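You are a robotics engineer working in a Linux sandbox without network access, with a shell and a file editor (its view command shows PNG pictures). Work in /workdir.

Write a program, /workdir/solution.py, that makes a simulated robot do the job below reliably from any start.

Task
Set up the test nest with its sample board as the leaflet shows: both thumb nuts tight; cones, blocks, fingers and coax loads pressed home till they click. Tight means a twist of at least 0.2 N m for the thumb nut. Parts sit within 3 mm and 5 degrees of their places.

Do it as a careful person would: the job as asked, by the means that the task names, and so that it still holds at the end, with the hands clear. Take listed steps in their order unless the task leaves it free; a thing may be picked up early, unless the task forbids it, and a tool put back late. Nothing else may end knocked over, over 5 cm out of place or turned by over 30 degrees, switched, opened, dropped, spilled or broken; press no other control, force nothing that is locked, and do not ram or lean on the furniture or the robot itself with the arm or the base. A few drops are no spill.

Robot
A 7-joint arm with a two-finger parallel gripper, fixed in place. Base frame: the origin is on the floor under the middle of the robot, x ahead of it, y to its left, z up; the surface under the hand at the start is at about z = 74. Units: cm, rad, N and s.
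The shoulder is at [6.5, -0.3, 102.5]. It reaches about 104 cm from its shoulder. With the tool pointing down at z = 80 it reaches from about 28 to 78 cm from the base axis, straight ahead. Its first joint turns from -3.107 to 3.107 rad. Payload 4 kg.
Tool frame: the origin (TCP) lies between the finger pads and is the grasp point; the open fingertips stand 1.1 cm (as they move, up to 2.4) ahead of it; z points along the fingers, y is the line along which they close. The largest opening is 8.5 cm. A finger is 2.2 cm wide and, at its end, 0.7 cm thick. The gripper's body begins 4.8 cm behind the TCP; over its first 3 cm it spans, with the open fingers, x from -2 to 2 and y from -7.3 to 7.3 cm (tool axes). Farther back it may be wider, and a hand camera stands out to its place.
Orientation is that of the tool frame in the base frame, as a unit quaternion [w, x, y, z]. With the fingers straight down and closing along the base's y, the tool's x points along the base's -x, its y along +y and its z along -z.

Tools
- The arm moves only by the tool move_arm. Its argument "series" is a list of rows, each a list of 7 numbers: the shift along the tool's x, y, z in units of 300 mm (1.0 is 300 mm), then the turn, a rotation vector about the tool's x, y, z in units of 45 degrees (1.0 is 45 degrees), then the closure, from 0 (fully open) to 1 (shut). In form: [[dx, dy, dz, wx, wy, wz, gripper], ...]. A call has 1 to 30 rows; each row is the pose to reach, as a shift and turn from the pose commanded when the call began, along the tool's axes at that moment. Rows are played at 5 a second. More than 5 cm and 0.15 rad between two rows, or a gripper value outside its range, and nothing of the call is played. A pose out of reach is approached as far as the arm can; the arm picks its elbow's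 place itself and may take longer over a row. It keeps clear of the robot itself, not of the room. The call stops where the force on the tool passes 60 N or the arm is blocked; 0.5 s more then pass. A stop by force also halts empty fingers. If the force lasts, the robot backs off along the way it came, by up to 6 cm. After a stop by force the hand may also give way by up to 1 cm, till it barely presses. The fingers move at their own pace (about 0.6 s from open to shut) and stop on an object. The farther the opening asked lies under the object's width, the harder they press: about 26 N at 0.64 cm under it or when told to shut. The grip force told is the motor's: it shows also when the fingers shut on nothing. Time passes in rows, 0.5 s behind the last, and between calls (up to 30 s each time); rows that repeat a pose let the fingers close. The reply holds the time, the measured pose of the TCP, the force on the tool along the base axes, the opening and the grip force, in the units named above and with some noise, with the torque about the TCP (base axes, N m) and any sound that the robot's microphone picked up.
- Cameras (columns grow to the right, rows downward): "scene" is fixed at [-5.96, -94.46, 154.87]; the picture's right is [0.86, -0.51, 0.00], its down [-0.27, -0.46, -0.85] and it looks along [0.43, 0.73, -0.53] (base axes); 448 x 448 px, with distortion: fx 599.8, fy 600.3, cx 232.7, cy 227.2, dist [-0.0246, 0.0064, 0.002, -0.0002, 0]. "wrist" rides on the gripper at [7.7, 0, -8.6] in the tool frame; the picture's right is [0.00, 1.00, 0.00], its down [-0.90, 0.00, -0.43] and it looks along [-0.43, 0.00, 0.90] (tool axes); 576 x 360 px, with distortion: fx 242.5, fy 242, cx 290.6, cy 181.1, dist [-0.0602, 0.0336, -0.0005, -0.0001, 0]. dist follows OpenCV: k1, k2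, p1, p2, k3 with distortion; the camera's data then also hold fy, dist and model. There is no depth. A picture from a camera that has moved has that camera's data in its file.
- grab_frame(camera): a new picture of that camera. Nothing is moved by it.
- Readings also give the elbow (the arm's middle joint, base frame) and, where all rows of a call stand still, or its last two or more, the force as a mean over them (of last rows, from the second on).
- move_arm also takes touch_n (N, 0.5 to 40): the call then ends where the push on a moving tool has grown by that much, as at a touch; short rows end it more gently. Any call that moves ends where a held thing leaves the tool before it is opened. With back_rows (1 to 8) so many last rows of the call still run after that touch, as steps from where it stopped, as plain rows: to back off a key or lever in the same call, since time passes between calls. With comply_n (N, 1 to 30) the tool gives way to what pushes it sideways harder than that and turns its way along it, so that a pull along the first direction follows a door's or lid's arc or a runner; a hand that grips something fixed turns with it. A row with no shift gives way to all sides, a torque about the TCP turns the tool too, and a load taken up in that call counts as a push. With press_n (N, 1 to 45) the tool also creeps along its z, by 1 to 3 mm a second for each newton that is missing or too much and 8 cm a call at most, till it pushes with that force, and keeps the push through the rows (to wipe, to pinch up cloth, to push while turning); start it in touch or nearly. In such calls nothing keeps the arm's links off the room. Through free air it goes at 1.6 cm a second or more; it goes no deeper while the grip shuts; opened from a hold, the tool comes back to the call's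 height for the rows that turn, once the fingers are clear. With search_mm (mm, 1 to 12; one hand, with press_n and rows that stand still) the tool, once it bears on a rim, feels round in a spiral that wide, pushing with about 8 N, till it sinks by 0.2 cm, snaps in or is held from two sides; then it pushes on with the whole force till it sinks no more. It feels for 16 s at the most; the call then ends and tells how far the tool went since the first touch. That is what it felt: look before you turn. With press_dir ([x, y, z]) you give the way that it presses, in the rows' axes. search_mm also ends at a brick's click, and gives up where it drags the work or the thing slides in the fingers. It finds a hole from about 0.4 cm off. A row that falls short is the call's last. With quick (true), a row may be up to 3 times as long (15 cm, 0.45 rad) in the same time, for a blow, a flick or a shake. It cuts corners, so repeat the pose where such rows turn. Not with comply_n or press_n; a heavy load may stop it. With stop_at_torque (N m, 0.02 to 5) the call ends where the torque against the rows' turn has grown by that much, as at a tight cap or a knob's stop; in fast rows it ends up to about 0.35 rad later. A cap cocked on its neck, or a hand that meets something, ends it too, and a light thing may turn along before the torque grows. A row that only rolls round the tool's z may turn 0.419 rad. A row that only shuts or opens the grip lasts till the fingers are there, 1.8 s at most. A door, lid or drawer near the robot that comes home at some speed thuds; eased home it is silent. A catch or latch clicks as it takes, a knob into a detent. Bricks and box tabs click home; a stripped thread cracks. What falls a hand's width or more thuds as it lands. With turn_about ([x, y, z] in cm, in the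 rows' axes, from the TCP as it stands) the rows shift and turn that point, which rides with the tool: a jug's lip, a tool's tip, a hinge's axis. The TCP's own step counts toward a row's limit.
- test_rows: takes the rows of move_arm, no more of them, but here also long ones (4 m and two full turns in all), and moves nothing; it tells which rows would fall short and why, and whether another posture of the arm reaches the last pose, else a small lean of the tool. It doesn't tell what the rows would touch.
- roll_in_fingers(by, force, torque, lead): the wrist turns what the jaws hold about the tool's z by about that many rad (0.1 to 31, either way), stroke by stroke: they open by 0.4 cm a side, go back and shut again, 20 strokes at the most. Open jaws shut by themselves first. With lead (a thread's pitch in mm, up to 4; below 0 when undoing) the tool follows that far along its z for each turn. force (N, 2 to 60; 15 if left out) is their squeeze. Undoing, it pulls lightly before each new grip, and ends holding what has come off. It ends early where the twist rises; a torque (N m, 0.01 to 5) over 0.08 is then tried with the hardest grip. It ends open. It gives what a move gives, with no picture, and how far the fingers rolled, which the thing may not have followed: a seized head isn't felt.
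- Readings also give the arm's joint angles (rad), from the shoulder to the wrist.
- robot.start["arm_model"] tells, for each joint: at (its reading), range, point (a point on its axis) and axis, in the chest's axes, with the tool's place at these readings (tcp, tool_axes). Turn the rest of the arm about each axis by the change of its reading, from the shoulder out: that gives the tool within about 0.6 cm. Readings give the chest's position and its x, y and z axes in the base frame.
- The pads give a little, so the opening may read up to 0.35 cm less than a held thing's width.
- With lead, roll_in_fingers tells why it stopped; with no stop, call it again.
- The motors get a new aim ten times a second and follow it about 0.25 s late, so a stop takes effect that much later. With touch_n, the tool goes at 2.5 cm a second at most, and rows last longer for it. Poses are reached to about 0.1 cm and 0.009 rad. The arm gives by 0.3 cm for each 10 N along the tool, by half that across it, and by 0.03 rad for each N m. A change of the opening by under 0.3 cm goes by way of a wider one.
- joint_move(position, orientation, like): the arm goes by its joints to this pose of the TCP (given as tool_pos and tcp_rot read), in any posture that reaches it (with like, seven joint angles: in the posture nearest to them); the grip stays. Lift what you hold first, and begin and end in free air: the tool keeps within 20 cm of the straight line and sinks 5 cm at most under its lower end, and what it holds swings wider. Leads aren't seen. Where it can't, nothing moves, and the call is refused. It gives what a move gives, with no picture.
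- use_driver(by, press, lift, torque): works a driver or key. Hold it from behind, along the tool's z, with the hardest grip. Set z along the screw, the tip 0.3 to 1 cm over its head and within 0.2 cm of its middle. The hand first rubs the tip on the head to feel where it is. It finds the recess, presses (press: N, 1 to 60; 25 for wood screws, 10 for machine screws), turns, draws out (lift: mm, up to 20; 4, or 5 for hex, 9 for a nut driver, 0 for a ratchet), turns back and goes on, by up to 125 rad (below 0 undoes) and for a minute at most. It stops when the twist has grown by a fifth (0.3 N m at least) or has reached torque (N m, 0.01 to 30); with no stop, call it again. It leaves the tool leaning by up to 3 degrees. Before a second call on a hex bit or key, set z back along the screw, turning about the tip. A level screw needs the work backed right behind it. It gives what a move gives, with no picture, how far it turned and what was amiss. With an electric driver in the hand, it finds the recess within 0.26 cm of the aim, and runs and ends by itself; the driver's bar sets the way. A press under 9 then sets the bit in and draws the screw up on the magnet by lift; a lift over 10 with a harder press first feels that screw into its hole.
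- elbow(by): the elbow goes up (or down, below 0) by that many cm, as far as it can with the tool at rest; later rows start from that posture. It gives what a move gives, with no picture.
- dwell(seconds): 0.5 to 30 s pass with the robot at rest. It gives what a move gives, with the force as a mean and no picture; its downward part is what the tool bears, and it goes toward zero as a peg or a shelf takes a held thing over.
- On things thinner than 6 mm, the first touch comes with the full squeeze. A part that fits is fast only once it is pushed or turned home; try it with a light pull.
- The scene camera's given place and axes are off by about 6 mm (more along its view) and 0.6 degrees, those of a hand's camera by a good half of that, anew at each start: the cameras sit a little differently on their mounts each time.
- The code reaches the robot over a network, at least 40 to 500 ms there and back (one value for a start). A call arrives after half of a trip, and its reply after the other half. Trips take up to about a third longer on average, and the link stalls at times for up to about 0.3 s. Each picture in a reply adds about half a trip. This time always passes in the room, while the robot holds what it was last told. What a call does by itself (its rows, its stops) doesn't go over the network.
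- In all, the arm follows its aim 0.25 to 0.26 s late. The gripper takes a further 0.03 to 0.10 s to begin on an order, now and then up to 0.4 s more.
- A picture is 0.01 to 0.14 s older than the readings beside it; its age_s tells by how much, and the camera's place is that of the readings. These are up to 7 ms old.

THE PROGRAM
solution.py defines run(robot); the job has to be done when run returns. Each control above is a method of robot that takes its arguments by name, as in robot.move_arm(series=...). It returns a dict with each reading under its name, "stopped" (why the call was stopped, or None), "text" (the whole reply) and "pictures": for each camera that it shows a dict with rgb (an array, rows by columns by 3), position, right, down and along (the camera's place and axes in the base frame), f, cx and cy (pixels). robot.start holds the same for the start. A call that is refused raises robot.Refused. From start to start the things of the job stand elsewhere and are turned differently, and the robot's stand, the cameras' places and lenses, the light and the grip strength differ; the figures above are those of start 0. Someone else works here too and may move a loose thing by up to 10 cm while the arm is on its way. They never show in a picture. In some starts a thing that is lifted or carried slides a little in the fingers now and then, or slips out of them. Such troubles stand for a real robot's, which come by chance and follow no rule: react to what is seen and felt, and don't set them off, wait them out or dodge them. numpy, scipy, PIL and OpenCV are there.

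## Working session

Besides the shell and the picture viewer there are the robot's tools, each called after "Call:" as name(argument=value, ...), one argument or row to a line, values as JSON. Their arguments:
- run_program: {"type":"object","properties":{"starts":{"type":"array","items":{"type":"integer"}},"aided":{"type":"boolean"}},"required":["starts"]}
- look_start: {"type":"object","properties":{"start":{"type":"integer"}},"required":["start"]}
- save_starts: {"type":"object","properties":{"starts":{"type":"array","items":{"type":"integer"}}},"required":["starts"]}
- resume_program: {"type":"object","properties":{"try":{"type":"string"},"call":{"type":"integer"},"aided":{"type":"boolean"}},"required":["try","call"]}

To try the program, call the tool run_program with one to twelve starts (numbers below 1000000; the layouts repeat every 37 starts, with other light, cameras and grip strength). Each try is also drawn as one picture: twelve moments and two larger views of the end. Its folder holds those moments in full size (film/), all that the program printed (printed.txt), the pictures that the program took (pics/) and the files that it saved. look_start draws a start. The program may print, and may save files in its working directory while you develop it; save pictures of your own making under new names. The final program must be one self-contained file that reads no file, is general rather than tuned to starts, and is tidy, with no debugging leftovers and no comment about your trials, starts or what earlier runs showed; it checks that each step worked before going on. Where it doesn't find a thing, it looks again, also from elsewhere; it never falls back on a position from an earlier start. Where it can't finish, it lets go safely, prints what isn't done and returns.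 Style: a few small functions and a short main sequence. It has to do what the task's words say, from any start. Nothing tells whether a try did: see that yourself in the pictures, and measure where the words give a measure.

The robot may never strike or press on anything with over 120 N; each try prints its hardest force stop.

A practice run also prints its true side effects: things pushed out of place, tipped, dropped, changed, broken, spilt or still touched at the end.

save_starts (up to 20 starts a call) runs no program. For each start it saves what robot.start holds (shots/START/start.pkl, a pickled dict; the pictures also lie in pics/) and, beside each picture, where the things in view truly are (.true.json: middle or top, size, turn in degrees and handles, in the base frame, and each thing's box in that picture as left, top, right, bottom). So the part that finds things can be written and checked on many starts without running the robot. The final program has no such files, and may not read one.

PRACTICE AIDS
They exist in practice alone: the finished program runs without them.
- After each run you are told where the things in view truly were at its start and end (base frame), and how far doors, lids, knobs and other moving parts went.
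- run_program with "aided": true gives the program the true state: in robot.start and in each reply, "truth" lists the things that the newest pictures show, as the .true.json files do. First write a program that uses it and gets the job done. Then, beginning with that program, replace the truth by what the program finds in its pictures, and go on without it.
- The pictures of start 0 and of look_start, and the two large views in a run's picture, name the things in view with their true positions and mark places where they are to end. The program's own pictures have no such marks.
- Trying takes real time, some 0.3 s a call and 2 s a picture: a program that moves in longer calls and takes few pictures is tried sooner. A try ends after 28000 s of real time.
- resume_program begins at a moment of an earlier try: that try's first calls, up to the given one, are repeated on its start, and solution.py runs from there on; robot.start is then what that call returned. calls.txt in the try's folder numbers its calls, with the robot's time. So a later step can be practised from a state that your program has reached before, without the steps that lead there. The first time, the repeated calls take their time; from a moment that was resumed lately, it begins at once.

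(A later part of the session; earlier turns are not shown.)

```bash
cd /workdir; cat src/80_job.py src/85_handling.py src/90_main.py
```

```text
# ---------------------------------------------------------------- the bench as it is known

def seats(name, places, z, stroke, host='base'):
    return [Seat(KINDS[name], host, shift(x, y, z), stroke) for x, y in places]


STEPS = [seats('cone', CONE_HOLES, DECK, 1.0),
         [seat for paint, x in POCKETS.items() for seat in seats(paint + ' block', [(x, 0)], DECK, 0.6)],
         seats('board', [(0, 0)], BOARD_SEAT, 1.1),
         seats('sleeve', POSTS, DECK, POST_TOP - DECK),
         seats('plate', [(0, 0)], PLATE_SEAT, POST_TOP - PLATE_SEAT),
         seats('nut', POSTS, PLATE_TOP, POST_TOP - PLATE_TOP),
         seats('finger', FINGER_HOLES, PLATE_TOP - PLATE_SEAT, 2.9, 'plate'),
         seats('load', JACKS, 3.65, 0.95)]
OVERHEAD = 105.0
ARCS = [((40, 0.38, 0.5), (60, 0.4, 0.38)), ((52, 0.15, 0.4), (66, 0.55, 0.3))]
ALL_ROUND = [(-2.4, 0), (-1.2, 0.25), (0, 0), (1.2, 0.25), (2.4, 0), (0, 0.6)]
FROM_ABOVE = [(0, 0.35), (-1.1, 0.2), (1.1, 0.2), (0, 0.8), (-0.5, 0.6), (0.5, 0.6), (0, 0), (0, 1.1)]


def radial_pose(azimuth, radius, tilt, z=OVERHEAD):
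    """The tool at a radius from the shoulder's axis, with the camera outward and the fingers tilted outward."""
    return shift(*SHOULDER[:2], 0) @ turn(azimuth * Z) @ shift(radius, 0, z) @ turn(-tilt * Y) @ DOWN


class Work:
    """The arm, what is known of the bench, and the thing in the hand."""

    def __init__(self, robot):
        self.arm, self.azimuths = Arm(robot), bench_azimuths(robot.start['pictures']['scene'])
        self.things, self.outline, self.tried = [], None, []
        self.held, self.plan = None, None

    def named(self, name):
        return next((thing for thing in self.things if thing.kind.name == name), None)

    def others(self, thing=None):
        return [other for other in self.things if other is not thing and other is not self.held]

    def room(self, thing=None):
        return Room(self.others(thing), self.outline, self.tried)

    def lacking(self, kind):
        return kind.count - sum(thing.kind is kind for thing in self.things)

    def goal(self, seat):
        return self.named(seat.host).pose @ seat.pose

    def load(self):
        """The points of the held thing in the tool frame."""
        return carry(inv(self.plan.grasp), self.held.shape.skin) if self.held else np.zeros((0, 3))

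    def look(self):
        view = self.arm.look()
        return view.without([carry(view.tool, self.load())], 3)

    def route(self, goal):
        return route(self.arm.aim, goal, self.room(), self.arm.opening, self.load()[::3])

    def travel(self, goal):
        """Takes the tool to a pose in free air."""
        arm, legs = self.arm, self.route(goal)
        if legs is None:
            raise Mishap('no way leads there')
        up, over, down = legs
        change = joints_for(over[-1], 1) - arm.joints
        if abs(change[2]) + 0.3 * abs(change[6]) < 0.45:
            arrived = arm.play(up + over + down)
        else:
            stops = np.linspace(-1, len(over) - 1, int(np.abs(change[:6]).max() / 0.8) + 2).round().astype(int)[1:]
            arrived = (arm.play(up) and all(arm.swing(over[k], joints_for(over[k], 1)) for k in stops)
                       and arm.play(down))
        if not arrived:
            raise Mishap(f'the arm was stopped on its way ({arm.stopped})')

    def place(self, thing, pose):
        """Notes a thing's new pose; the parts that are fitted go with the base."""
        move = pose @ inv(thing.pose)
        for other in self.things:
            if other is thing or (other.done and thing.shape is BASE):
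                other.pose = move @ other.pose


def bench_azimuths(picture):
    """The range of directions from the shoulder in which the scene camera shows the bench."""
    scene = View(picture, camera_pose(picture))
    pixels = np.argwhere(has_paint(scene.paints, 'bench'))[::7, ::-1]
    points = scene.on_level(pixels, BENCH) - SHOULDER
    return np.percentile(heading(points[norm(points[:, :2]) < 90].T), [1.5, 98.5])


def overview(work, arcs):
    """Pictures of the whole bench from arcs overhead, each given by its radius, tilt and step."""
    arm = work.arm
    ends = sorted(work.azimuths, key=lambda end: abs(end - heading(arm.pose[:3, 3] - SHOULDER)))
    poses = []
    for radius, tilt, step in arcs:
        poses += [radial_pose(azimuth, radius, tilt) for azimuth in spread(*ends, step)]
        ends.reverse()
    if work.things:
        work.travel(poses[0])
    else:
        arm.line(lifted(arm.aim, max(0, OVERHEAD - arm.aim[2, 3])))
        arm.swing(poses[0], joints_for(poses[0], 0.2))
    views = []
    for pose in poses:
        arm.line(pose)
        views.append(work.look())
    return views


def views_round(work, point, distance, sides=FROM_ABOVE, count=3):
    """Pictures of a point from some of the given sides, each a yaw (0 has the camera outward) and a tilt."""
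    views, room = [], work.room()
    for yaw, tilt in sides:
        attitude = turn((heading(point - SHOULDER) + yaw) * Z) @ turn(-tilt * Y) @ DOWN
        camera = attitude @ work.arm.mount
        poses = (shift(point - (distance + more) * camera[:3, 2] - camera[:3, 3]) @ attitude for more in (0, 4, 8))
        pose = next((T for T in poses if reachable(T) and room.clearance(T, work.arm.opening, 5) > 4), None)
        if len(views) < count and pose is not None and work.route(pose):
            work.travel(pose)
            views.append(work.look())
    return views


def find_nest(work, views):
    """Finds the nest's base and the leaflet, and sets the hand camera right by the base."""
    arm = work.arm
    for guess in likeliest(KINDS['base'], 2, views, work.outline):
        arm.mount = calibrate([guess], views, arm.mount)
        base = settle(guess.kind, guess.pose, views, [])
        if base.score > SEEN:
            work.things = [base, *likeliest(KINDS['leaflet'], 1, views, work.outline)]
            views += views_round(work, base.at, 27, ALL_ROUND, 6)
            arm.mount = calibrate([base], views, arm.mount)


def survey(work):
    """Finds the things on the bench, from a second set of places if the first does not show them all."""
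    views = []
    for arcs in ARCS:
        views += overview(work, arcs)
        work.outline = bench_outline(views)
        if not work.things:
            find_nest(work, views)
        for kind in filter(work.lacking, KINDS.values()) if work.things else ():
            work.things += search(kind, work.lacking(kind), views, work.outline, work.things)[:work.lacking(kind)]
        log('survey', len(views), work.arm.mount[:3, 3], min((round(t.score, 2), t.kind.name) for t in work.things), [k.name for k in KINDS.values() if work.lacking(k)], time.process_time())
        keep('survey', views, work.things)
        if not any(map(work.lacking, KINDS.values())):
            return
    if not work.things:
        raise Hopeless('the nest is not to be seen')


def seek(work, kind, near, others):
    """Looks for a thing round a place, then all over the bench, and makes sure from close by; gives it, or None."""
    views, visited, found = [], [], []
    for arcs in [None] * (near is not None) + ARCS:
        views += overview(work, arcs) if arcs else views_round(work, near, 32)
        enough = SEEN_CLEARLY if kind.shape is SLEEVE and not arcs else SEEN_WELL if kind.small else SEEN
        for _ in range(4 * bool(views)):
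            found = search(kind, 1, views, work.outline, others, fallen=True)[:3]
            log('  seek', kind.name, len(views), [(t.score, t.at, t.pose[2, 2], t.askew) for t in found], time.process_time(), truth(kind))
            keep('seek', views, work.things + found[:1])
            fresh = [thing for thing in found if all(norm(thing.at - place) > 3 for place in visited)]
            if found and found[0] not in fresh and found[0].score > enough:
                return found[0]
            if not fresh:
                break
            visited.append(fresh[0].at)
            views += views_round(work, fresh[0].at, 21 + kind.shape.radius / 2, FROM_ABOVE[1:])
    return found[0] if found else None


def find_part(work, thing):
    """Looks for a part that is not where it was; it is struck off till it is found."""
    work.things.remove(thing)
    found = seek(work, thing.kind, np.r_[thing.at[:2], BENCH], work.others())
    work.things += [found] if found else []


def follow_nest(work):
    """Looks for the nest after it has been moved."""
    base = work.named('base')
    found = seek(work, base.kind, base.at, [other for other in work.others(base) if not other.done])
    if not found:
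        raise Hopeless('the nest is not to be seen')
    work.place(base, found.pose)


# ---------------------------------------------------------------- taking a part and putting it down

def confirm(work, thing, views, enough=SEEN):
    """Fits a thing anew in close pictures; tells whether it is still where it was."""
    slack = ASKEW if len(views) > 1 else RESTING
    found = refit(thing.kind, [thing.pose], views, slack, screens_near(thing.at, work.others(thing)))
    log('  see', thing.kind.name, len(views), found.score, found.at - thing.at, apart(found.pose, thing.pose)[1] * 57.3)
    keep('see', views, work.things)
    if found.score > SEEN and not (thing.done and thing.shape is SLEEVE):
        work.place(thing, found.pose)
    return found.score > enough


def close_in(work, thing, plan):
    """Brings the open fingers round a thing, looking at it on the way; tells whether the plan still holds."""
    arm, planned = work.arm, thing.pose
    hold = inv(planned) @ plan.source @ plan.grasp
    arm.grip(plan.opening + 2)
    views = views_round(work, thing.at, 22, FROM_ABOVE[1:], 2) if thing.askew or thing.shape is BOARD else []
    work.tried.append(planned @ hold)
    work.travel(backed(planned @ hold, 6))
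    views.insert(0, work.look())
    there = confirm(work, thing, views)
    if there and thing.shape is BLOCK and abs(thing.pose[2, 2]) > 0.85:
        thing.pose = by_its_pins(thing.pose, views[:1])
    if there and np.greater(apart(planned @ hold, thing.pose @ hold), (0.8, 0.15)).any():
        return False
    if there:
        arm.grip(plan.opening)
        arm.home_in(backed(thing.pose @ hold, 4.5))
        there = arm.line(backed(thing.pose @ hold, 0.4), 0.5, touch_n=4) and confirm(work, thing, [work.look()], 0.15)
    if not there:
        log('  note not there', arm.stopped)
        arm.line(backed(planned @ hold, 6), 1.0)
        find_part(work, thing)
        return False
    arm.home_in(thing.pose @ hold)
    plan.source = thing.pose @ inv(planned) @ plan.source
    return True


def take(work, thing, plan):
    """Grips a thing and lifts it; tells whether it is in the hand."""
    arm = work.arm
    if not close_in(work, thing, plan):
        return False
    arm.grip(0)
    plan.grasp = plan.grasp @ shift((inv(plan.source @ plan.grasp) @ arm.pose)[:3, 3] * (1, 0, 1))
    work.held, work.plan = thing, plan
    log('  gripped', arm.opening, plan.width, (inv(plan.source @ plan.grasp) @ arm.pose)[:3, 3], arm.force)
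    if abs(arm.opening - plan.width) < 0.4 and arm.lift(2):
        return True
    log('  note not lifted', arm.stopped, arm.force)
    missed, thing.askew = abs(arm.opening - plan.width) > 0.4, True
    let_go(work)
    if missed:
        find_part(work, thing)
    return False


def let_go(work):
    """Opens the fingers a little and draws them back."""
    arm = work.arm
    work.held.pose = arm.pose @ inv(work.plan.grasp)
    arm.grip(max(work.plan.width, arm.opening) + 2 * RELEASE_GAP)
    work.held = None
    arm.retreat(3)


def check_hold(work):
    """Sees how the held thing sits in the fingers, and corrects the grasp if it has slid."""
    thing, plan = work.held, work.plan
    if work.arm.opening < 0.4:
        raise Mishap(f'the {thing.kind.name} has slipped out')
    view = work.arm.look()
    expected = view.tool @ inv(plan.grasp)
    seen, score = fit(thing.shape, expected, [view], IN_FINGERS, axes=view.tool[:3, :3])
    slide = norm(view.project(carry(seen, thing.shape.skin)) - view.project(carry(expected, thing.shape.skin))).max()
    log('  hold', score, slide, (carry(seen, thing.shape.middle) - carry(expected, thing.shape.middle)) @ view.tool[:3, :3], rotvec(seen @ inv(expected)) @ view.tool[:3, :3] * 57.3, work.arm.opening)
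    keep('hold', [view], [Thing(thing.kind, expected), Thing(thing.kind, seen)])
    if slide > 3 and score > 0.3:
        plan.grasp = inv(seen) @ view.tool


def put_down(work, target, stroke):
    """Lowers the held thing over a stroke till it is borne, and lets go."""
    arm, thing = work.arm, work.held
    work.travel(lifted(target @ work.plan.grasp, stroke + 1.5))
    check_hold(work)
    arm.home_in(lifted(target @ work.plan.grasp, stroke))
    arm.bear(4, stroke + 0.5)
    log('  put', arm.pose[:3, 3] - (target @ work.plan.grasp)[:3, 3], arm.force)
    let_go(work)
    thing.pose, thing.askew = target, False


def put_back(work):
    """Puts the held thing down where it was taken from."""
    put_down(work, work.plan.source, 3.3)


def loose(work, kind):
    """The parts of a kind that are still to be fitted, only those on the nest if any lie there."""
    if not any(thing.kind is kind and not thing.done for thing in work.things):
        found = seek(work, kind, None, work.others())
        if not found:
            raise Hopeless(f'no {kind.name} is to be seen')
        work.things.append(found)
    things = [thing for thing in work.things if thing.kind is kind and not thing.done]
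    return [thing for thing in things if borne(thing.at, DECK, [work.named('base')])] or things


def stage(work, thing, plan):
    """Moves a thing to the open bench; one whose lie was in doubt is made out afresh there."""
    doubtful = thing.askew
    if take(work, thing, plan):
        put_down(work, plan.target, plan.short + 1)
        if doubtful:
            find_part(work, thing)


def drag(work, thing, T, slide):
    """Draws a thing from a tight or far place under the shut fingertips, and looks where it has come to lie."""
    arm = work.arm
    arm.grip(0)
    work.travel(backed(lifted(T, 1.5), 3))
    arm.home_in(lifted(T, 1.5))
    arm.bear(4, 2.2)
    log('  note drag', arm.pose[:3, 3] - T[:3, 3], arm.force, slide)
    arm.press(4, 1 + 0.6 * norm(slide), slide, touch_n=10)
    log('  note dragged', arm.pose[:3, 3] - T[:3, 3], arm.force, arm.stopped)
    arm.lift(1)
    arm.retreat(3)
    find_part(work, thing)


def fetch(work, seat):
    """Takes a part for a seat, or else moves one to where it can be taken; tells whether one is in the hand."""
    goal, things = work.goal(seat), loose(work, seat.kind)
    direct = [(thing, plan) for thing in things if (plan := plan_fitting(thing, seat, goal, work.room(thing)))]
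    direct.sort(key=lambda pair: pair[1].cost)
    doubtful = direct and direct[0][0].askew and seat.kind.shape in (CONE, BLOCK, NUT)
    for thing in [direct[0][0]] if doubtful else [] if direct else things:
        if plan := plan_staging(thing, seat, goal, work.room(thing)):
            log(seat.kind.name, 'staging', plan.cost, plan.short, 'up', plan.source[2, 2], plan.target[2, 2], clock(work.arm), time.process_time())
            return stage(work, thing, plan)
    if direct:
        log(seat.kind.name, 'direct', direct[0][1].cost, direct[0][1].short, 'pitch', np.degrees(np.arccos(-direct[0][1].grasp[2, 2])), clock(work.arm), time.process_time())
        return take(work, *direct[0])
    for thing in things:
        if plan := plan_dragging(thing, work.room(thing)):
            return drag(work, thing, *plan)
    if things[0].score > SEEN_WELL:
        raise Hopeless(f'there is no way to take the {seat.kind.name}')
    return find_part(work, things[0])


# ---------------------------------------------------------------- fitting a part

def line_up(work, seat):
    """Holds the part just over its seat, after a fresh look at both."""
    arm, plan, host = work.arm, work.plan, work.named(seat.host)
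    target = inv(host.pose) @ plan.target
    hover = lifted(plan.target @ plan.grasp, seat.stroke + 1.5)
    views = views_round(work, host.at, 22, count=1) if hover[2, 0] < -0.3 else []
    there = bool(views) and confirm(work, host, views)
    work.travel(hover)
    check_hold(work)
    if not (there or confirm(work, host, [work.look()])):
        follow_nest(work)
        plan.target = host.pose @ target
        raise Mishap('the nest has been moved')
    plan.target = host.pose @ target
    if not arm.home_in(lifted(plan.target @ plan.grasp, seat.stroke + 0.3)):
        raise Mishap(f'the arm was stopped over the nest ({arm.stopped})')


def proud(work):
    """How far the held part stands above its seat."""
    return work.arm.pose[2, 3] - (work.plan.target @ work.plan.grasp)[2, 3]


def enter(work, seat):
    """Lowers the part into its seat with a light push, feeling for the way in if it bears on a rim."""
    arm, clicks = work.arm, work.arm.clicks
    arm.bear(5, seat.stroke + 0.8)
    state(work, 'bear')
    if arm.clicks == clicks and proud(work) > min(seat.stroke - 0.25, 3):
        arm.press(8, 1.6, search_mm=5)
        state(work, 'search')
    if arm.clicks == clicks and (arm.opening < work.plan.width - 0.5 or proud(work) > seat.stroke - 0.25):
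        raise Mishap(f'the {seat.kind.name} did not go in')


def press_till_click(work, clicks, forces):
    """Pushes harder and harder till a click is heard, then eases off; tells whether it came."""
    arm = work.arm
    for force in forces:
        arm.press(force, 1.6)
        state(work, f'press {force}')
        if arm.clicks > clicks:
            break
    arm.press(2, 1.2)
    return arm.clicks > clicks


def push_on_top(work, thing, clicks, forces=(20, 32, 44)):
    """Pushes on a part with the shut fingertips; tells whether it clicks, or sits low enough if it has no catch."""
    arm = work.arm
    top, along = carry(thing.pose, TOPS[thing.shape]) + fingertip(0) * Z, heading(work.named('base').pose[:, 0])
    poses = [shift(top) @ turn((along + k * HALF / 2) * Z) @ DOWN for k in range(4)]
    poses = [T for T in poses if reachable(T, lifted(T, 3)) and work.room(thing).clearance(T, 0) > -0.05]
    if not poses:
        return False
    T = min(poses, key=lambda T: abs(joints_for(T)[6] - arm.joints[6]))
    arm.grip(0)
    work.travel(lifted(T, 3))
    arm.home_in(lifted(T, 2))
    arm.bear(5, 2.5)
    home = press_till_click(work, clicks, forces) if thing.shape in CLICKING else abs(arm.pose[2, 3] - T[2, 3]) < 0.2
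    log('  top', arm.pose[:3, 3] - T[:3, 3], arm.force, home)
    arm.retreat(3)
    return home


def tighten(work):
    """Runs the held nut down its post; tells whether it has taken the full twist."""
    arm = work.arm
    for _ in range(6):
        arm.note(arm.robot.roll_in_fingers(by=31, force=20, torque=NUT_TORQUE, lead=THREAD_PITCH_MM))
        arm.aim = arm.pose
        state(work, 'roll')
        if arm.stopped:
            return 'torque asked' in arm.stopped
    return False


def fit_part(work, seat):
    """Fits the held part into its seat, and makes sure that it is home."""
    thing, plan, clicks = work.held, work.plan, work.arm.clicks
    line_up(work, seat)
    enter(work, seat)
    if thing.shape in CLICKING:
        home = plan.grasp[2, 2] < -0.95 and plan.short == 0 and press_till_click(work, clicks, (20,))
    else:
        home = tighten(work) if thing.shape is NUT else abs(proud(work)) < 0.2
    let_go(work)
    thing.pose, thing.askew, thing.done = plan.target, False, True
    if thing.shape is SLEEVE:
        thing.done = confirm(work, thing, [work.look()], 0.2)
    elif thing.shape is NUT:
        thing.done = home and push_on_top(work, thing, clicks)
    else:
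        thing.done = home or push_on_top(work, thing, clicks)
    if not thing.done:
        thing.askew = True
        raise Mishap(f'the {seat.kind.name} did not go home')


def recover(work):
    """Draws the hand clear after a mishap; looks for a part that has slipped out, puts back one that will not go in."""
    arm, thing = work.arm, work.held
    arm.aim = arm.pose
    if not thing:
        arm.retreat(3 * (arm.pose[2, 3] < BENCH + 18))
        return
    arm.grip(0)
    if arm.opening < 0.4:
        let_go(work)
        find_part(work, thing)
        return
    work.plan.failures += 1
    arm.lift(2)
    if work.plan.failures > 2 or work.plan.staging:
        put_back(work)
        find_part(work, thing)


def fill(work, seat):
    """Gets a part into a seat, trying again after mishaps."""
    work.tried, troubled = [], False
    for _ in range(20):
        try:
            if troubled:
                recover(work)
                troubled = False
            if work.held or fetch(work, seat):
                return fit_part(work, seat)
        except (Mishap, work.arm.robot.Refused) as mishap:
            log('MISHAP', mishap, clock(work.arm), work.arm.pose[:3, 3], work.arm.opening)
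            keep('mishap', [work.arm.look()], work.things)
            troubled = True
    raise Hopeless(f'the {seat.kind.name} could not be fitted')


def secure(work):
    """Presses the fitted parts again, the nearest first, while one has popped loose; tells whether all are fast."""
    arm, fitted = work.arm, [thing for thing in work.things if thing.done and thing.shape in CLICKING]
    for thing in sorted(fitted, key=lambda thing: norm(thing.at - arm.pose[:3, 3])):
        try:
            if arm.clicks - arm.pops < len(fitted):
                log('  note secure', thing.kind.name, arm.clicks, arm.pops, len(fitted))
                push_on_top(work, thing, arm.clicks, (20,))
        except (Mishap, arm.robot.Refused):
            recover(work)
    fast = arm.clicks - arm.pops >= len(fitted)
    arm.clicks, arm.pops = len(fitted), 0
    return fast


def stand_clear(work):
    """Puts back what is still held, and raises the hand well over the bench."""
    arm = work.arm
    arm.aim = arm.pose
    try:
        if work.held:
            put_back(work)
    except (Mishap, arm.robot.Refused):
        arm.bear(4, arm.pose[2, 3] - BENCH)
        let_go(work)
    arm.line(lifted(arm.aim, max(0, OVERHEAD - arm.aim[2, 3])), 2.0)


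# ---------------------------------------------------------------- the job

def run(robot):
    work, todo, fast = Work(robot), list(itertools.chain(*STEPS)), True
    try:
        survey(work)
        while todo:
            fill(work, todo[0])
            todo.pop(0)
            fast &= secure(work)
        print('The test nest is set up.' if fast else 'All parts are fitted, but one has popped loose.')
    except Exception as trouble:
        log('Hopeless', trouble, __import__('traceback').format_exc())
        print(f'Stopped, since {trouble}. Not fitted:', ', '.join(seat.kind.name for seat in todo))
    stand_clear(work)
    summary(work, todo)
```

```bash
cd /workdir; cat src/10_geometry.py src/20_models.py src/30_view.py
```

```text
"""Sets up the test nest as its leaflet shows. Lengths are in cm, angles in rad, forces in N."""
import copy
import itertools
from dataclasses import dataclass, replace

import cv2
import numpy as np
from scipy.spatial import cKDTree
from scipy.spatial.transform import Rotation

cv2.setNumThreads(1)
X, Y, Z = np.eye(3)
HALF, FULL = np.pi, 2 * np.pi
BENCH = 74.0


# ---------------------------------------------------------------- poses (4 x 4 matrices)

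def shift(*by):
    T = np.eye(4)
    T[:3, 3] = np.hstack(by)
    return T


def turn(rotvec, about=(0, 0, 0)):
    T = np.eye(4)
    T[:3, :3] = cv2.Rodrigues(np.asarray(rotvec, float))[0]
    T[:3, 3] = about - T[:3, :3] @ about
    return T


def backed(T, by):
    return T @ shift(0, 0, -by)


def lifted(T, by):
    return shift(0, 0, by) @ T


def inv(T):
    return np.linalg.inv(T)


def carry(T, points):
    return np.asarray(points) @ T[:3, :3].T + T[:3, 3]


def rotvec(T):
    return Rotation.from_matrix(T[:3, :3]).as_rotvec()


def norm(v):
    return np.sqrt(np.einsum('...i,...i', v, v))


def unit(v):
    return v / np.maximum(norm(v), 1e-9)[..., None]


def heading(v):
    return np.arctan2(v[1], v[0])


def apart(A, B):
    """Distance and angle between two poses."""
    return norm(A[:3, 3] - B[:3, 3]), norm(rotvec(inv(A) @ B))


def is_upright(T):
    return T[2, 2] > 0.85


def between(A, B, share):
    T = A @ turn(share * rotvec(inv(A) @ B))
    T[:3, 3] = A[:3, 3] + share * (B[:3, 3] - A[:3, 3])
    return T


def spread(lo, hi, step):
    return np.linspace(lo, hi, max(2, int(np.ceil(abs(hi - lo) / step)) + 1))


def circle(x, y, z, r, step):
    """Points on a level circle, and their outward directions."""
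    a = np.linspace(0, 2 * np.pi, max(14, int(2 * np.pi * r / step)), endpoint=False)
    out = np.column_stack([np.cos(a), np.sin(a), 0 * a])
    return np.array([x, y, z]) + r * out, out


# ---------------------------------------------------------------- shapes

class Shape:
    """A body of boxes (x0, x1, y0, y1, z0, z1) and upright rods (x, y, z0, z1, r0, r1).

    Rings (x, y, z, r) are the rims of holes and screws that show from above.
    """

    def __init__(self, boxes=(), rods=(), rings=(), step=0.25):
        self.boxes = np.array(boxes, float).reshape(-1, 3, 2)
        self.rods = np.array(rods, float).reshape(-1, 6)
        self.rings, self.step = rings, step
        self.skin = self._skin(2 * step)
        self.middle = (self.skin.min(0) + self.skin.max(0)) / 2
        self.radius = norm(self.skin - self.middle).max()
        self.creases = [np.vstack(column) for column in zip(*self._creases())]

    def _skin(self, step):
        points = []
        for box in self.boxes:
            grid = np.stack(np.meshgrid(*[spread(*side, step) for side in box]), -1).reshape(-1, 3)
            points.append(grid[np.isclose(grid[:, :, None], box).any((1, 2))])
        for x, y, z0, z1, r0, r1 in self.rods:
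            points += [circle(x, y, z, np.interp(z, (z0, z1), (r0, r1)), step)[0] for z in spread(z0, z1, step)]
        return np.vstack(points)

    def _creases(self):
        """Yields edge points with their direction and the normals of the two faces that meet there."""
        for box, k, i, j in itertools.product(self.boxes, range(3), (0, 1), (0, 1)):
            a, b = (k + 1) % 3, (k + 2) % 3
            along = spread(*box[k], self.step)
            points = np.zeros((len(along) - 1, 3))
            points[:, k], points[:, a], points[:, b] = (along[1:] + along[:-1]) / 2, box[a, i], box[b, j]
            axes = np.eye(3)[:, None] + 0 * points
            yield points, axes[k], (2 * i - 1) * axes[a], (2 * j - 1) * axes[b]
        for x, y, z0, z1, r0, r1 in self.rods:
            for z, r, face, joined in ((z0, r0, -Z, (3, 5)), (z1, r1, Z, (2, 4))):
                if not any(np.allclose(rod[[0, 1, *joined]], (x, y, z, r)) for rod in self.rods):
                    points, out = circle(x, y, z, r, self.step)
                    yield points, np.cross(Z, out), out, face + 0 * out
        for ring in self.rings:
            points, out = circle(*ring, self.step / 2)
            yield points, np.cross(Z, out), Z + 0 * out, Z + 0 * out

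    def edges(self, eye):
        """The points and directions of the edges that face an eye."""
        points, along, first, second = self.creases
        seen = (((eye - points) * first).sum(1) > 0) | (((eye - points) * second).sum(1) > 0)
        points, along = [points[seen]], [along[seen]]
        for x, y, z0, z1, r0, r1 in self.rods:
            to_eye = eye - (x, y, z0)
            cosine = (r0 + (r1 - r0) * to_eye[2] / (z1 - z0)) / max(norm(to_eye[:2]), 1e-6)
            for side in (-1, 1) if abs(cosine) < 1 else ():
                angle = heading(to_eye) + side * np.arccos(cosine)
                out = np.array([np.cos(angle), np.sin(angle), 0])
                a, b = (x, y, z0) + r0 * out, (x, y, z1) + r1 * out
                share = spread(0, 1, self.step / (z1 - z0))
                points.append(a + (share[1:] + share[:-1])[:, None] / 2 * (b - a))
                along.append(unit(b - a) + 0 * points[-1])
        return np.vstack(points), np.vstack(along)

    def distance(self, points):
        """How far points lie from the body; below 0 inside it."""
        nearest = np.full(len(points), np.inf)
        for box in self.boxes:
            over = np.abs(points - box.mean(1)) - (box[:, 1] - box[:, 0]) / 2
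            nearest = np.minimum(nearest, norm(np.maximum(over, 0)) + np.minimum(over.max(1), 0))
        for x, y, z0, z1, r0, r1 in self.rods:
            side = np.hypot(points[:, 0] - x, points[:, 1] - y) - np.interp(points[:, 2], (z0, z1), (r0, r1))
            end = np.maximum(z0 - points[:, 2], points[:, 2] - z1)
            outside = np.hypot(np.maximum(side, 0), np.maximum(end, 0))
            nearest = np.minimum(nearest, outside + np.minimum(np.maximum(side, end), 0))
        return nearest

    def hides(self, points, eye):
        """Which points the body hides from an eye."""
        rays = eye - points
        rays = np.where(np.abs(rays) < 1e-9, 1e-9, rays)
        hidden = np.zeros(len(points), bool)
        start = 0.06 / norm(rays)
        for box in self.boxes:
            a, b = (box[:, 0] + 0.01 - points) / rays, (box[:, 1] - 0.01 - points) / rays
            hidden |= np.maximum(np.minimum(a, b).max(1), start) < np.minimum(np.maximum(a, b).min(1), 1)
        for x, y, z0, z1, r0, r1 in self.rods:
            a, b = (z0 + 0.01 - points[:, 2]) / rays[:, 2], (z1 - 0.01 - points[:, 2]) / rays[:, 2]
            lo, hi = np.maximum(np.minimum(a, b), start), np.minimum(np.maximum(a, b), 1)
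            closest = np.clip((((x, y) - points[:, :2]) * rays[:, :2]).sum(1) / (rays[:, :2] ** 2).sum(1), lo, hi)
            at = points + closest[:, None] * rays
            hidden |= (lo < hi) & (norm(at[:, :2] - (x, y)) < np.interp(at[:, 2], (z0, z1), (r0, r1)) - 0.03)
        return hidden


def box(half_x, half_y, z0, z1, x=0.0, y=0.0):
    return x - half_x, x + half_x, y - half_y, y + half_y, z0, z1


def rod(r, z0, z1, x=0.0, y=0.0, to=None):
    return x, y, z0, z1, r, r if to is None else to


def corners(x, y):
    return [(-x, y), (x, y), (-x, -y), (x, -y)]


# ---------------------------------------------------------------- the things of the job

DECK, BOARD_SEAT, PLATE_SEAT, PLATE_TOP, POST_TOP = 3.4, 6.1, 8.4, 9.2, 10.7
CONE_HOLES, FINGER_HOLES = corners(6.4, 2.0), corners(4.4, 1.3)
POSTS, JACKS = [(-10.5, 0), (10.5, 0)], [(-3.0, -5.0), (3.0, -5.0)]
POCKETS = {'yellow': -3.75, 'red': -1.25, 'blue': 1.25, 'green': 3.75}
THREAD_PITCH_MM, NUT_TORQUE = 1.25, 0.35
CONE_STANDS = [(x, -2.5) for x in (-7.5, -2.5, 2.5, 7.5)]

BASE = Shape([box(13, 6.5, 0, DECK), box(4.95, 1.7, DECK, DECK + 0.6)],
             [part for at in POSTS for part in (rod(0.5, DECK, 9.1, *at), rod(0.4, 9.1, POST_TOP, *at))]
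             + [part for at in JACKS for part in (rod(0.5, DECK, 3.65, *at), rod(0.25, 3.65, 4.6, *at))],
             [(*at, DECK, 0.3) for at in CONE_HOLES] + [(*at, DECK, 0.36) for at in corners(11.53, 5.02)], 0.3)
HOLDER = Shape([box(9.7, 4.5, 0.3, 3.4), box(11.5, 4.5, 0, 0.3)],
               rings=[(x, -y, 3.4, 0.3) for x, y in CONE_STANDS], step=0.3)
TRAY = Shape([box(7.5, 9.5, 0, 0.3), box(0.4, 8.5, 0.3, 1.6, -5), box(0.4, 8.5, 0.3, 1.6, 5)],
             rings=[(*at, 0.3, 0.3) for at in corners(6.93, 8.93)], step=0.3)
LEAFLET = Shape([(-21.2, 21.2, 0, 0.3, 0, 30.4)], step=0.5)
LEAFLET_LEAN = turn(np.radians(-30) * X)
CONE = Shape(rods=[rod(0.28, -1, 0), rod(0.7, 0, 2.7), rod(0.27, 2.7, 3.1), rod(0.27, 3.1, 3.8, to=0.09)], step=0.15)
BLOCK = Shape([box(0.9, 1.4, 0, 2.12)], step=0.15)
BLOCK_PINS = np.array([(*at, 2.25) for at in corners(0.4, 0.3) + corners(0.4, 0.9)])
BOARD = Shape([box(7.5, 2.9, 0, 0.16), box(1.6, 1.6, 0.16, 0.72, -1.4), box(0.9, 0.6, 0.16, 1.13, 2.1, -1.9),
               box(0.8, 0.8, 0.16, 0.3, 2.0, 0.9)], rings=[(*at, 0.16, 0.33) for at in CONE_HOLES])
SLEEVE = Shape(rods=[rod(1.09, 0, 5)], rings=[(0, 0, 5, 0.54)], step=0.15)
PLATE = Shape([box(12.23, 2.51, 0, 0.8)],
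              rings=[(*at, 0.8, 0.29) for at in FINGER_HOLES] + [(*at, 0.8, 0.52) for at in POSTS])
NUT = Shape(rods=[rod(0.8, 0, 0.55), rod(1.38, 0.55, 1.5)], rings=[(0, 0, 1.5, 0.43)], step=0.15)
FINGER = Shape(rods=[rod(0.11, -2.9, -1.9, to=0.29), rod(0.29, -1.9, 0), rod(0.69, 0, 1.37)], step=0.15)
LOAD = Shape(rods=[rod(0.72, 0, 1.05), rod(0.6, 1.05, 2.03), rod(0.62, 2.03, 2.33)], step=0.15)
TOPS = {CONE: (0, 0, 3.8), BLOCK: (0, 0, 2.6), BOARD: (-1.4, 0, 0.72), PLATE: (0, 0, 0.8), NUT: (0, 0, 1.5),
        FINGER: (0, 0, 1.37), LOAD: (0, 0, 2.33)}
CLICKING = CONE, BLOCK, FINGER, LOAD


# ---------------------------------------------------------------- pictures and edge fitting

# Bounds of log(red / green), log(blue / green) and brightness, with the light set by the bench's green.
PAINTS = {'any': (-9, 9, -9, 9, -1, 999), 'bench': (-0.48, -0.22, -0.25, -0.06, 70, 999),
          'red': (0.45, 9, -0.5, 0.3, 40, 999), 'blue': (-1.5, 0.0, 0.2, 9, 40, 999),
          'green': (-9, -0.56, -1.5, -0.33, 50, 999), 'yellow': (-0.15, 0.35, -9, -0.8, 60, 999),
          'amber': (-0.08, 0.45, -0.85, -0.24, 80, 999), 'brass': (-0.1, 0.4, -1.1, -0.08, 90, 999),
          'black': (-0.5, 0.2, -0.3, 0.2, -1, 75), 'white': (-0.12, 0.12, -0.2, 0.08, 150, 999),
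          'olive': (-0.06, 0.16, -0.26, -0.075, 50, 190), 'grey': (-0.12, 0.08, -0.075, 0.1, 35, 175),
          'resist': (-0.9, -0.1, -0.6, -0.2, 45, 190)}


def paint_bits(rgb):
    """One bit for each paint that a pixel may have."""
    rgb = cv2.GaussianBlur(rgb.astype(np.float32), (3, 3), 0.6)
    r, g, b = np.moveaxis(rgb, 2, 0)
    bench = rgb[(r > 0.58 * g) & (r < 0.85 * g) & (b > 0.74 * g) & (b < 0.98 * g) & (g > 60)][::7]
    rgb *= (126, 180, 153) / np.median(bench, 0) if len(bench) > 300 else 1
    logs = np.log(rgb + 10)
    traits = np.dstack([logs[..., 0] - logs[..., 1], logs[..., 2] - logs[..., 1], rgb.max(2)])
    return sum((cv2.inRange(traits, bounds[::2], bounds[1::2]) > 0).astype(np.uint16) << k
               for k, bounds in enumerate(PAINTS.values()))


def has_paint(bits, paint):
    return bits >> list(PAINTS).index(paint) & 1


def camera_pose(picture):
    T = shift(picture['position'])
    T[:3, :3] = Rotation.from_matrix(np.column_stack([picture[k] for k in ('right', 'down', 'along')])).as_matrix()
    return T


class View:
    """A picture, and the pose of its camera: the tool's pose and the camera's mount on it."""

    def __init__(self, picture, tool, mount=np.eye(4)):
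        self.rgb, self.tool, self.pose = picture['rgb'], tool, tool @ mount
        self.lens = np.array([[picture['f'], 0, picture['cx']],
                              [0, picture.get('fy', picture['f']), picture['cy']], [0, 0, 1]])
        self.dist = np.array(picture.get('dist', np.zeros(5)), float)
        self.clear = np.pad(np.ones(np.subtract(self.rgb.shape[:2], 6), np.uint8), 3)
        self.tones = np.sqrt(self.rgb.astype(np.float32) + 10) * 24  # shows steps in the dark as well as in the light
        self.paints = paint_bits(self.rgb)

    def without(self, bodies, margin=1):
        """The same view with some bodies, each given by its points, blanked out."""
        view = copy.copy(self)
        view.clear = self.clear.copy()
        for points in bodies:
            points = points[(points - self.eye) @ self.pose[:3, 2] > 1]
            if len(points):
                hull = cv2.convexHull(self.project(points).round().astype(np.int32))
                cv2.polylines(cv2.fillConvexPoly(view.clear, hull, 0), [hull], True, 0, margin)
        return view

    @property
    def eye(self):
        return self.pose[:3, 3]

    def project(self, points):
        local = (np.asarray(points) - self.eye) @ self.pose[:3, :3]
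        x, y = np.clip(local[..., :2] / np.maximum(local[..., 2:], 1e-3), -3, 3).T
        k1, k2, p1, p2, k3 = self.dist
        r2 = np.minimum(x * x + y * y, 3)
        gain = 1 + r2 * (k1 + r2 * (k2 + r2 * k3))
        bent = np.array([x * gain + 2 * p1 * x * y + p2 * (r2 + 2 * x * x),
                         y * gain + 2 * p2 * x * y + p1 * (r2 + 2 * y * y)]).T
        return bent * self.lens.diagonal()[:2] + self.lens[:2, 2]

    def rays(self, pixels):
        flat = cv2.undistortPoints(np.asarray(pixels, float).reshape(-1, 1, 2), self.lens, self.dist)[:, 0]
        return unit(np.column_stack([flat, np.ones(len(flat))])) @ self.pose[:3, :3].T

    def on_level(self, pixels, z):
        rays = self.rays(pixels)
        return self.eye + rays * (z - self.eye[2]) / np.minimum(rays[:, 2:], -1e-3)

    def at(self, image, points):
        """An image's values where the points show; 0 beyond its border."""
        u, v = np.clip(self.project(points).round(), 0, np.subtract(image.shape[1::-1], 1)).astype(int).T
        return image[v, u]

    def shows(self, points, screens=()):
        """Which points are in the picture and hidden by none of the screens (shapes with their poses)."""
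        seen = self.at(self.clear, points) > 0
        for shape, T in screens:
            rays = unit(points[seen] - self.eye)
            middle = carry(T, shape.middle) - self.eye
            if seen.any() and norm(np.cross(rays, middle)).min() < shape.radius:
                seen[seen] = ~shape.hides(carry(inv(T), points[seen]), carry(inv(T), self.eye))
        return seen

    def sample(self, image, pixels):
        pixels = pixels.astype(np.float32)
        return cv2.remap(image, pixels[..., 0], pixels[..., 1], cv2.INTER_LINEAR, borderMode=cv2.BORDER_REPLICATE)


def visible_edges(view, shape, T, screens=()):
    points, along = shape.edges(carry(inv(T), view.eye))
    seen = view.shows(carry(T, points), [(shape, T), *screens])
    return points[seen], along[seen]


def edge_offsets(view, points, along, reach):
    """For each edge point: the offset (px) to the picture's nearest edge, its strength, and px per cm."""
    pixels = view.project(points)
    tangent = unit(view.project(points + 0.01 * along) - pixels)
    normal = tangent[:, ::-1] * (1, -1)
    steps = np.arange(-reach - 1.5, reach + 1.6, 0.5)
    line = pixels[:, None] + steps[:, None] * normal[:, None]
    profile = sum(view.sample(view.tones, line + k * tangent[:, None]) for k in (-0.8, 0, 0.8)) / 3
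    slope, steps = norm(profile[:, 4:] - profile[:, :-4]), steps[3:-3]
    before, here, after = slope[:, :-2], slope[:, 1:-1], slope[:, 2:]
    merit = np.where((here >= before) & (here > after), np.sqrt(here) * np.exp(-0.7 * (steps / reach) ** 2), 0)
    best = np.arange(len(points)), merit.argmax(1)
    bend = np.minimum(before[best] - 2 * here[best] + after[best], -1e-6)
    offset = steps[best[1]] + 0.5 * np.clip((before[best] - after[best]) / (2 * bend), -0.5, 0.5)
    strength = np.where(merit[best] > 0, np.clip((here[best] - 5) / 20, 0, 1), 0)
    gain = np.column_stack([((view.project(points + 0.01 * axis) - pixels) * normal).sum(1) for axis in np.eye(3)])
    return offset, strength, gain / 0.01


def edge_rows(view, edges, T, reach, centre):
    """Offsets, weights and their derivatives for a shift and a turn about a centre, in the base frame."""
    points = carry(T, edges[0])
    offset, strength, gain = edge_offsets(view, points, edges[1] @ T[:3, :3].T, reach)
    return offset, strength, np.hstack([gain, np.cross(points - centre, gain)])


def robust_step(offset, strength, rows, reach, stiffness, drift):
    """The least-squares step that meets most edges, held back by a prior."""
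    step = np.zeros(rows.shape[1])
    for scale in (0.6 * reach, 0.35 * reach, 0.25 * reach, 0.2 * reach):
        weight = strength / (1 + ((offset - rows @ step) / max(scale, 0.35)) ** 2) ** 2
        step = np.linalg.solve((rows.T * weight) @ rows + np.diag(stiffness),
                               rows.T @ (weight * offset) - stiffness * drift)
    return step


def fit(shape, T, views, slack, screens=(), reaches=(6, 4, 2.5, 1.5), axes=np.eye(3)):
    """Lays a shape's edges on those in the pictures; returns its pose and the share of edges that were met.

    slack tells how far the pose may be off: shifts and turns along the given axes.
    """
    stiffness, drift = 1 / np.maximum(slack, 1e-5) ** 2, np.zeros(6)
    basis = np.kron(np.eye(2), axes)
    for reach in (*reaches, None):
        centre = carry(T, shape.middle)
        seen = [(view, visible_edges(view, shape, T, screens)) for view in views]
        rows = [edge_rows(view, edges, T, reach or 1.5, centre) for view, edges in seen if len(edges[0]) > 5]
        if not rows:
            return T, 0.0
        offset, strength, rows = (np.concatenate(column) for column in zip(*rows))
        if reach is None:
            return T, float(np.mean(strength * np.exp(-(offset / 0.8) ** 2)))
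        step = robust_step(offset, strength, rows @ basis, reach, stiffness, drift)
        drift += step
        step = basis @ step
        T = shift(step[:3]) @ turn(step[3:], centre) @ T


def calibrate(things, views, mount, reaches=(6, 4, 2.5, 1.5, 1.5)):
    """Finds how the hand camera sits on its mount, from level things seen in many views."""
    level = [0, 1, 5]
    stiffness = np.r_[1 / np.repeat([0.5, 0.02], 3) ** 2, np.ones(3 * len(things))]
    for reach in reaches:
        stack = []
        for view, (k, thing) in itertools.product(views, enumerate(things)):
            edges = visible_edges(view, thing.shape, thing.pose, [(o.shape, o.pose) for o in things if o is not thing])
            if len(edges[0]) > 30:
                offset, strength, own = edge_rows(view, edges, thing.pose, reach, thing.at)
                about_eye = own[:, 3:] + np.cross(thing.at - view.eye, own[:, :3])
                rows = np.zeros((len(offset), len(stiffness)))
                rows[:, :6] = -np.hstack([own[:, :3] @ view.pose[:3, :3], about_eye @ view.pose[:3, :3]])
                rows[:, 6 + 3 * k:9 + 3 * k] = own[:, level]
                stack.append((offset, strength, rows))
        offset, strength, rows = (np.concatenate(column) for column in zip(*stack))
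        step = robust_step(offset, strength, rows, reach, stiffness, 0 * stiffness)
        mount = mount @ shift(step[:3]) @ turn(step[3:6])
        for view in views:
            view.pose = view.tool @ mount
        for thing, (x, y, yaw) in zip(things, step[6:].reshape(-1, 3)):
            thing.pose = shift(x, y, 0) @ turn(yaw * Z, thing.at) @ thing.pose
    return mount
```

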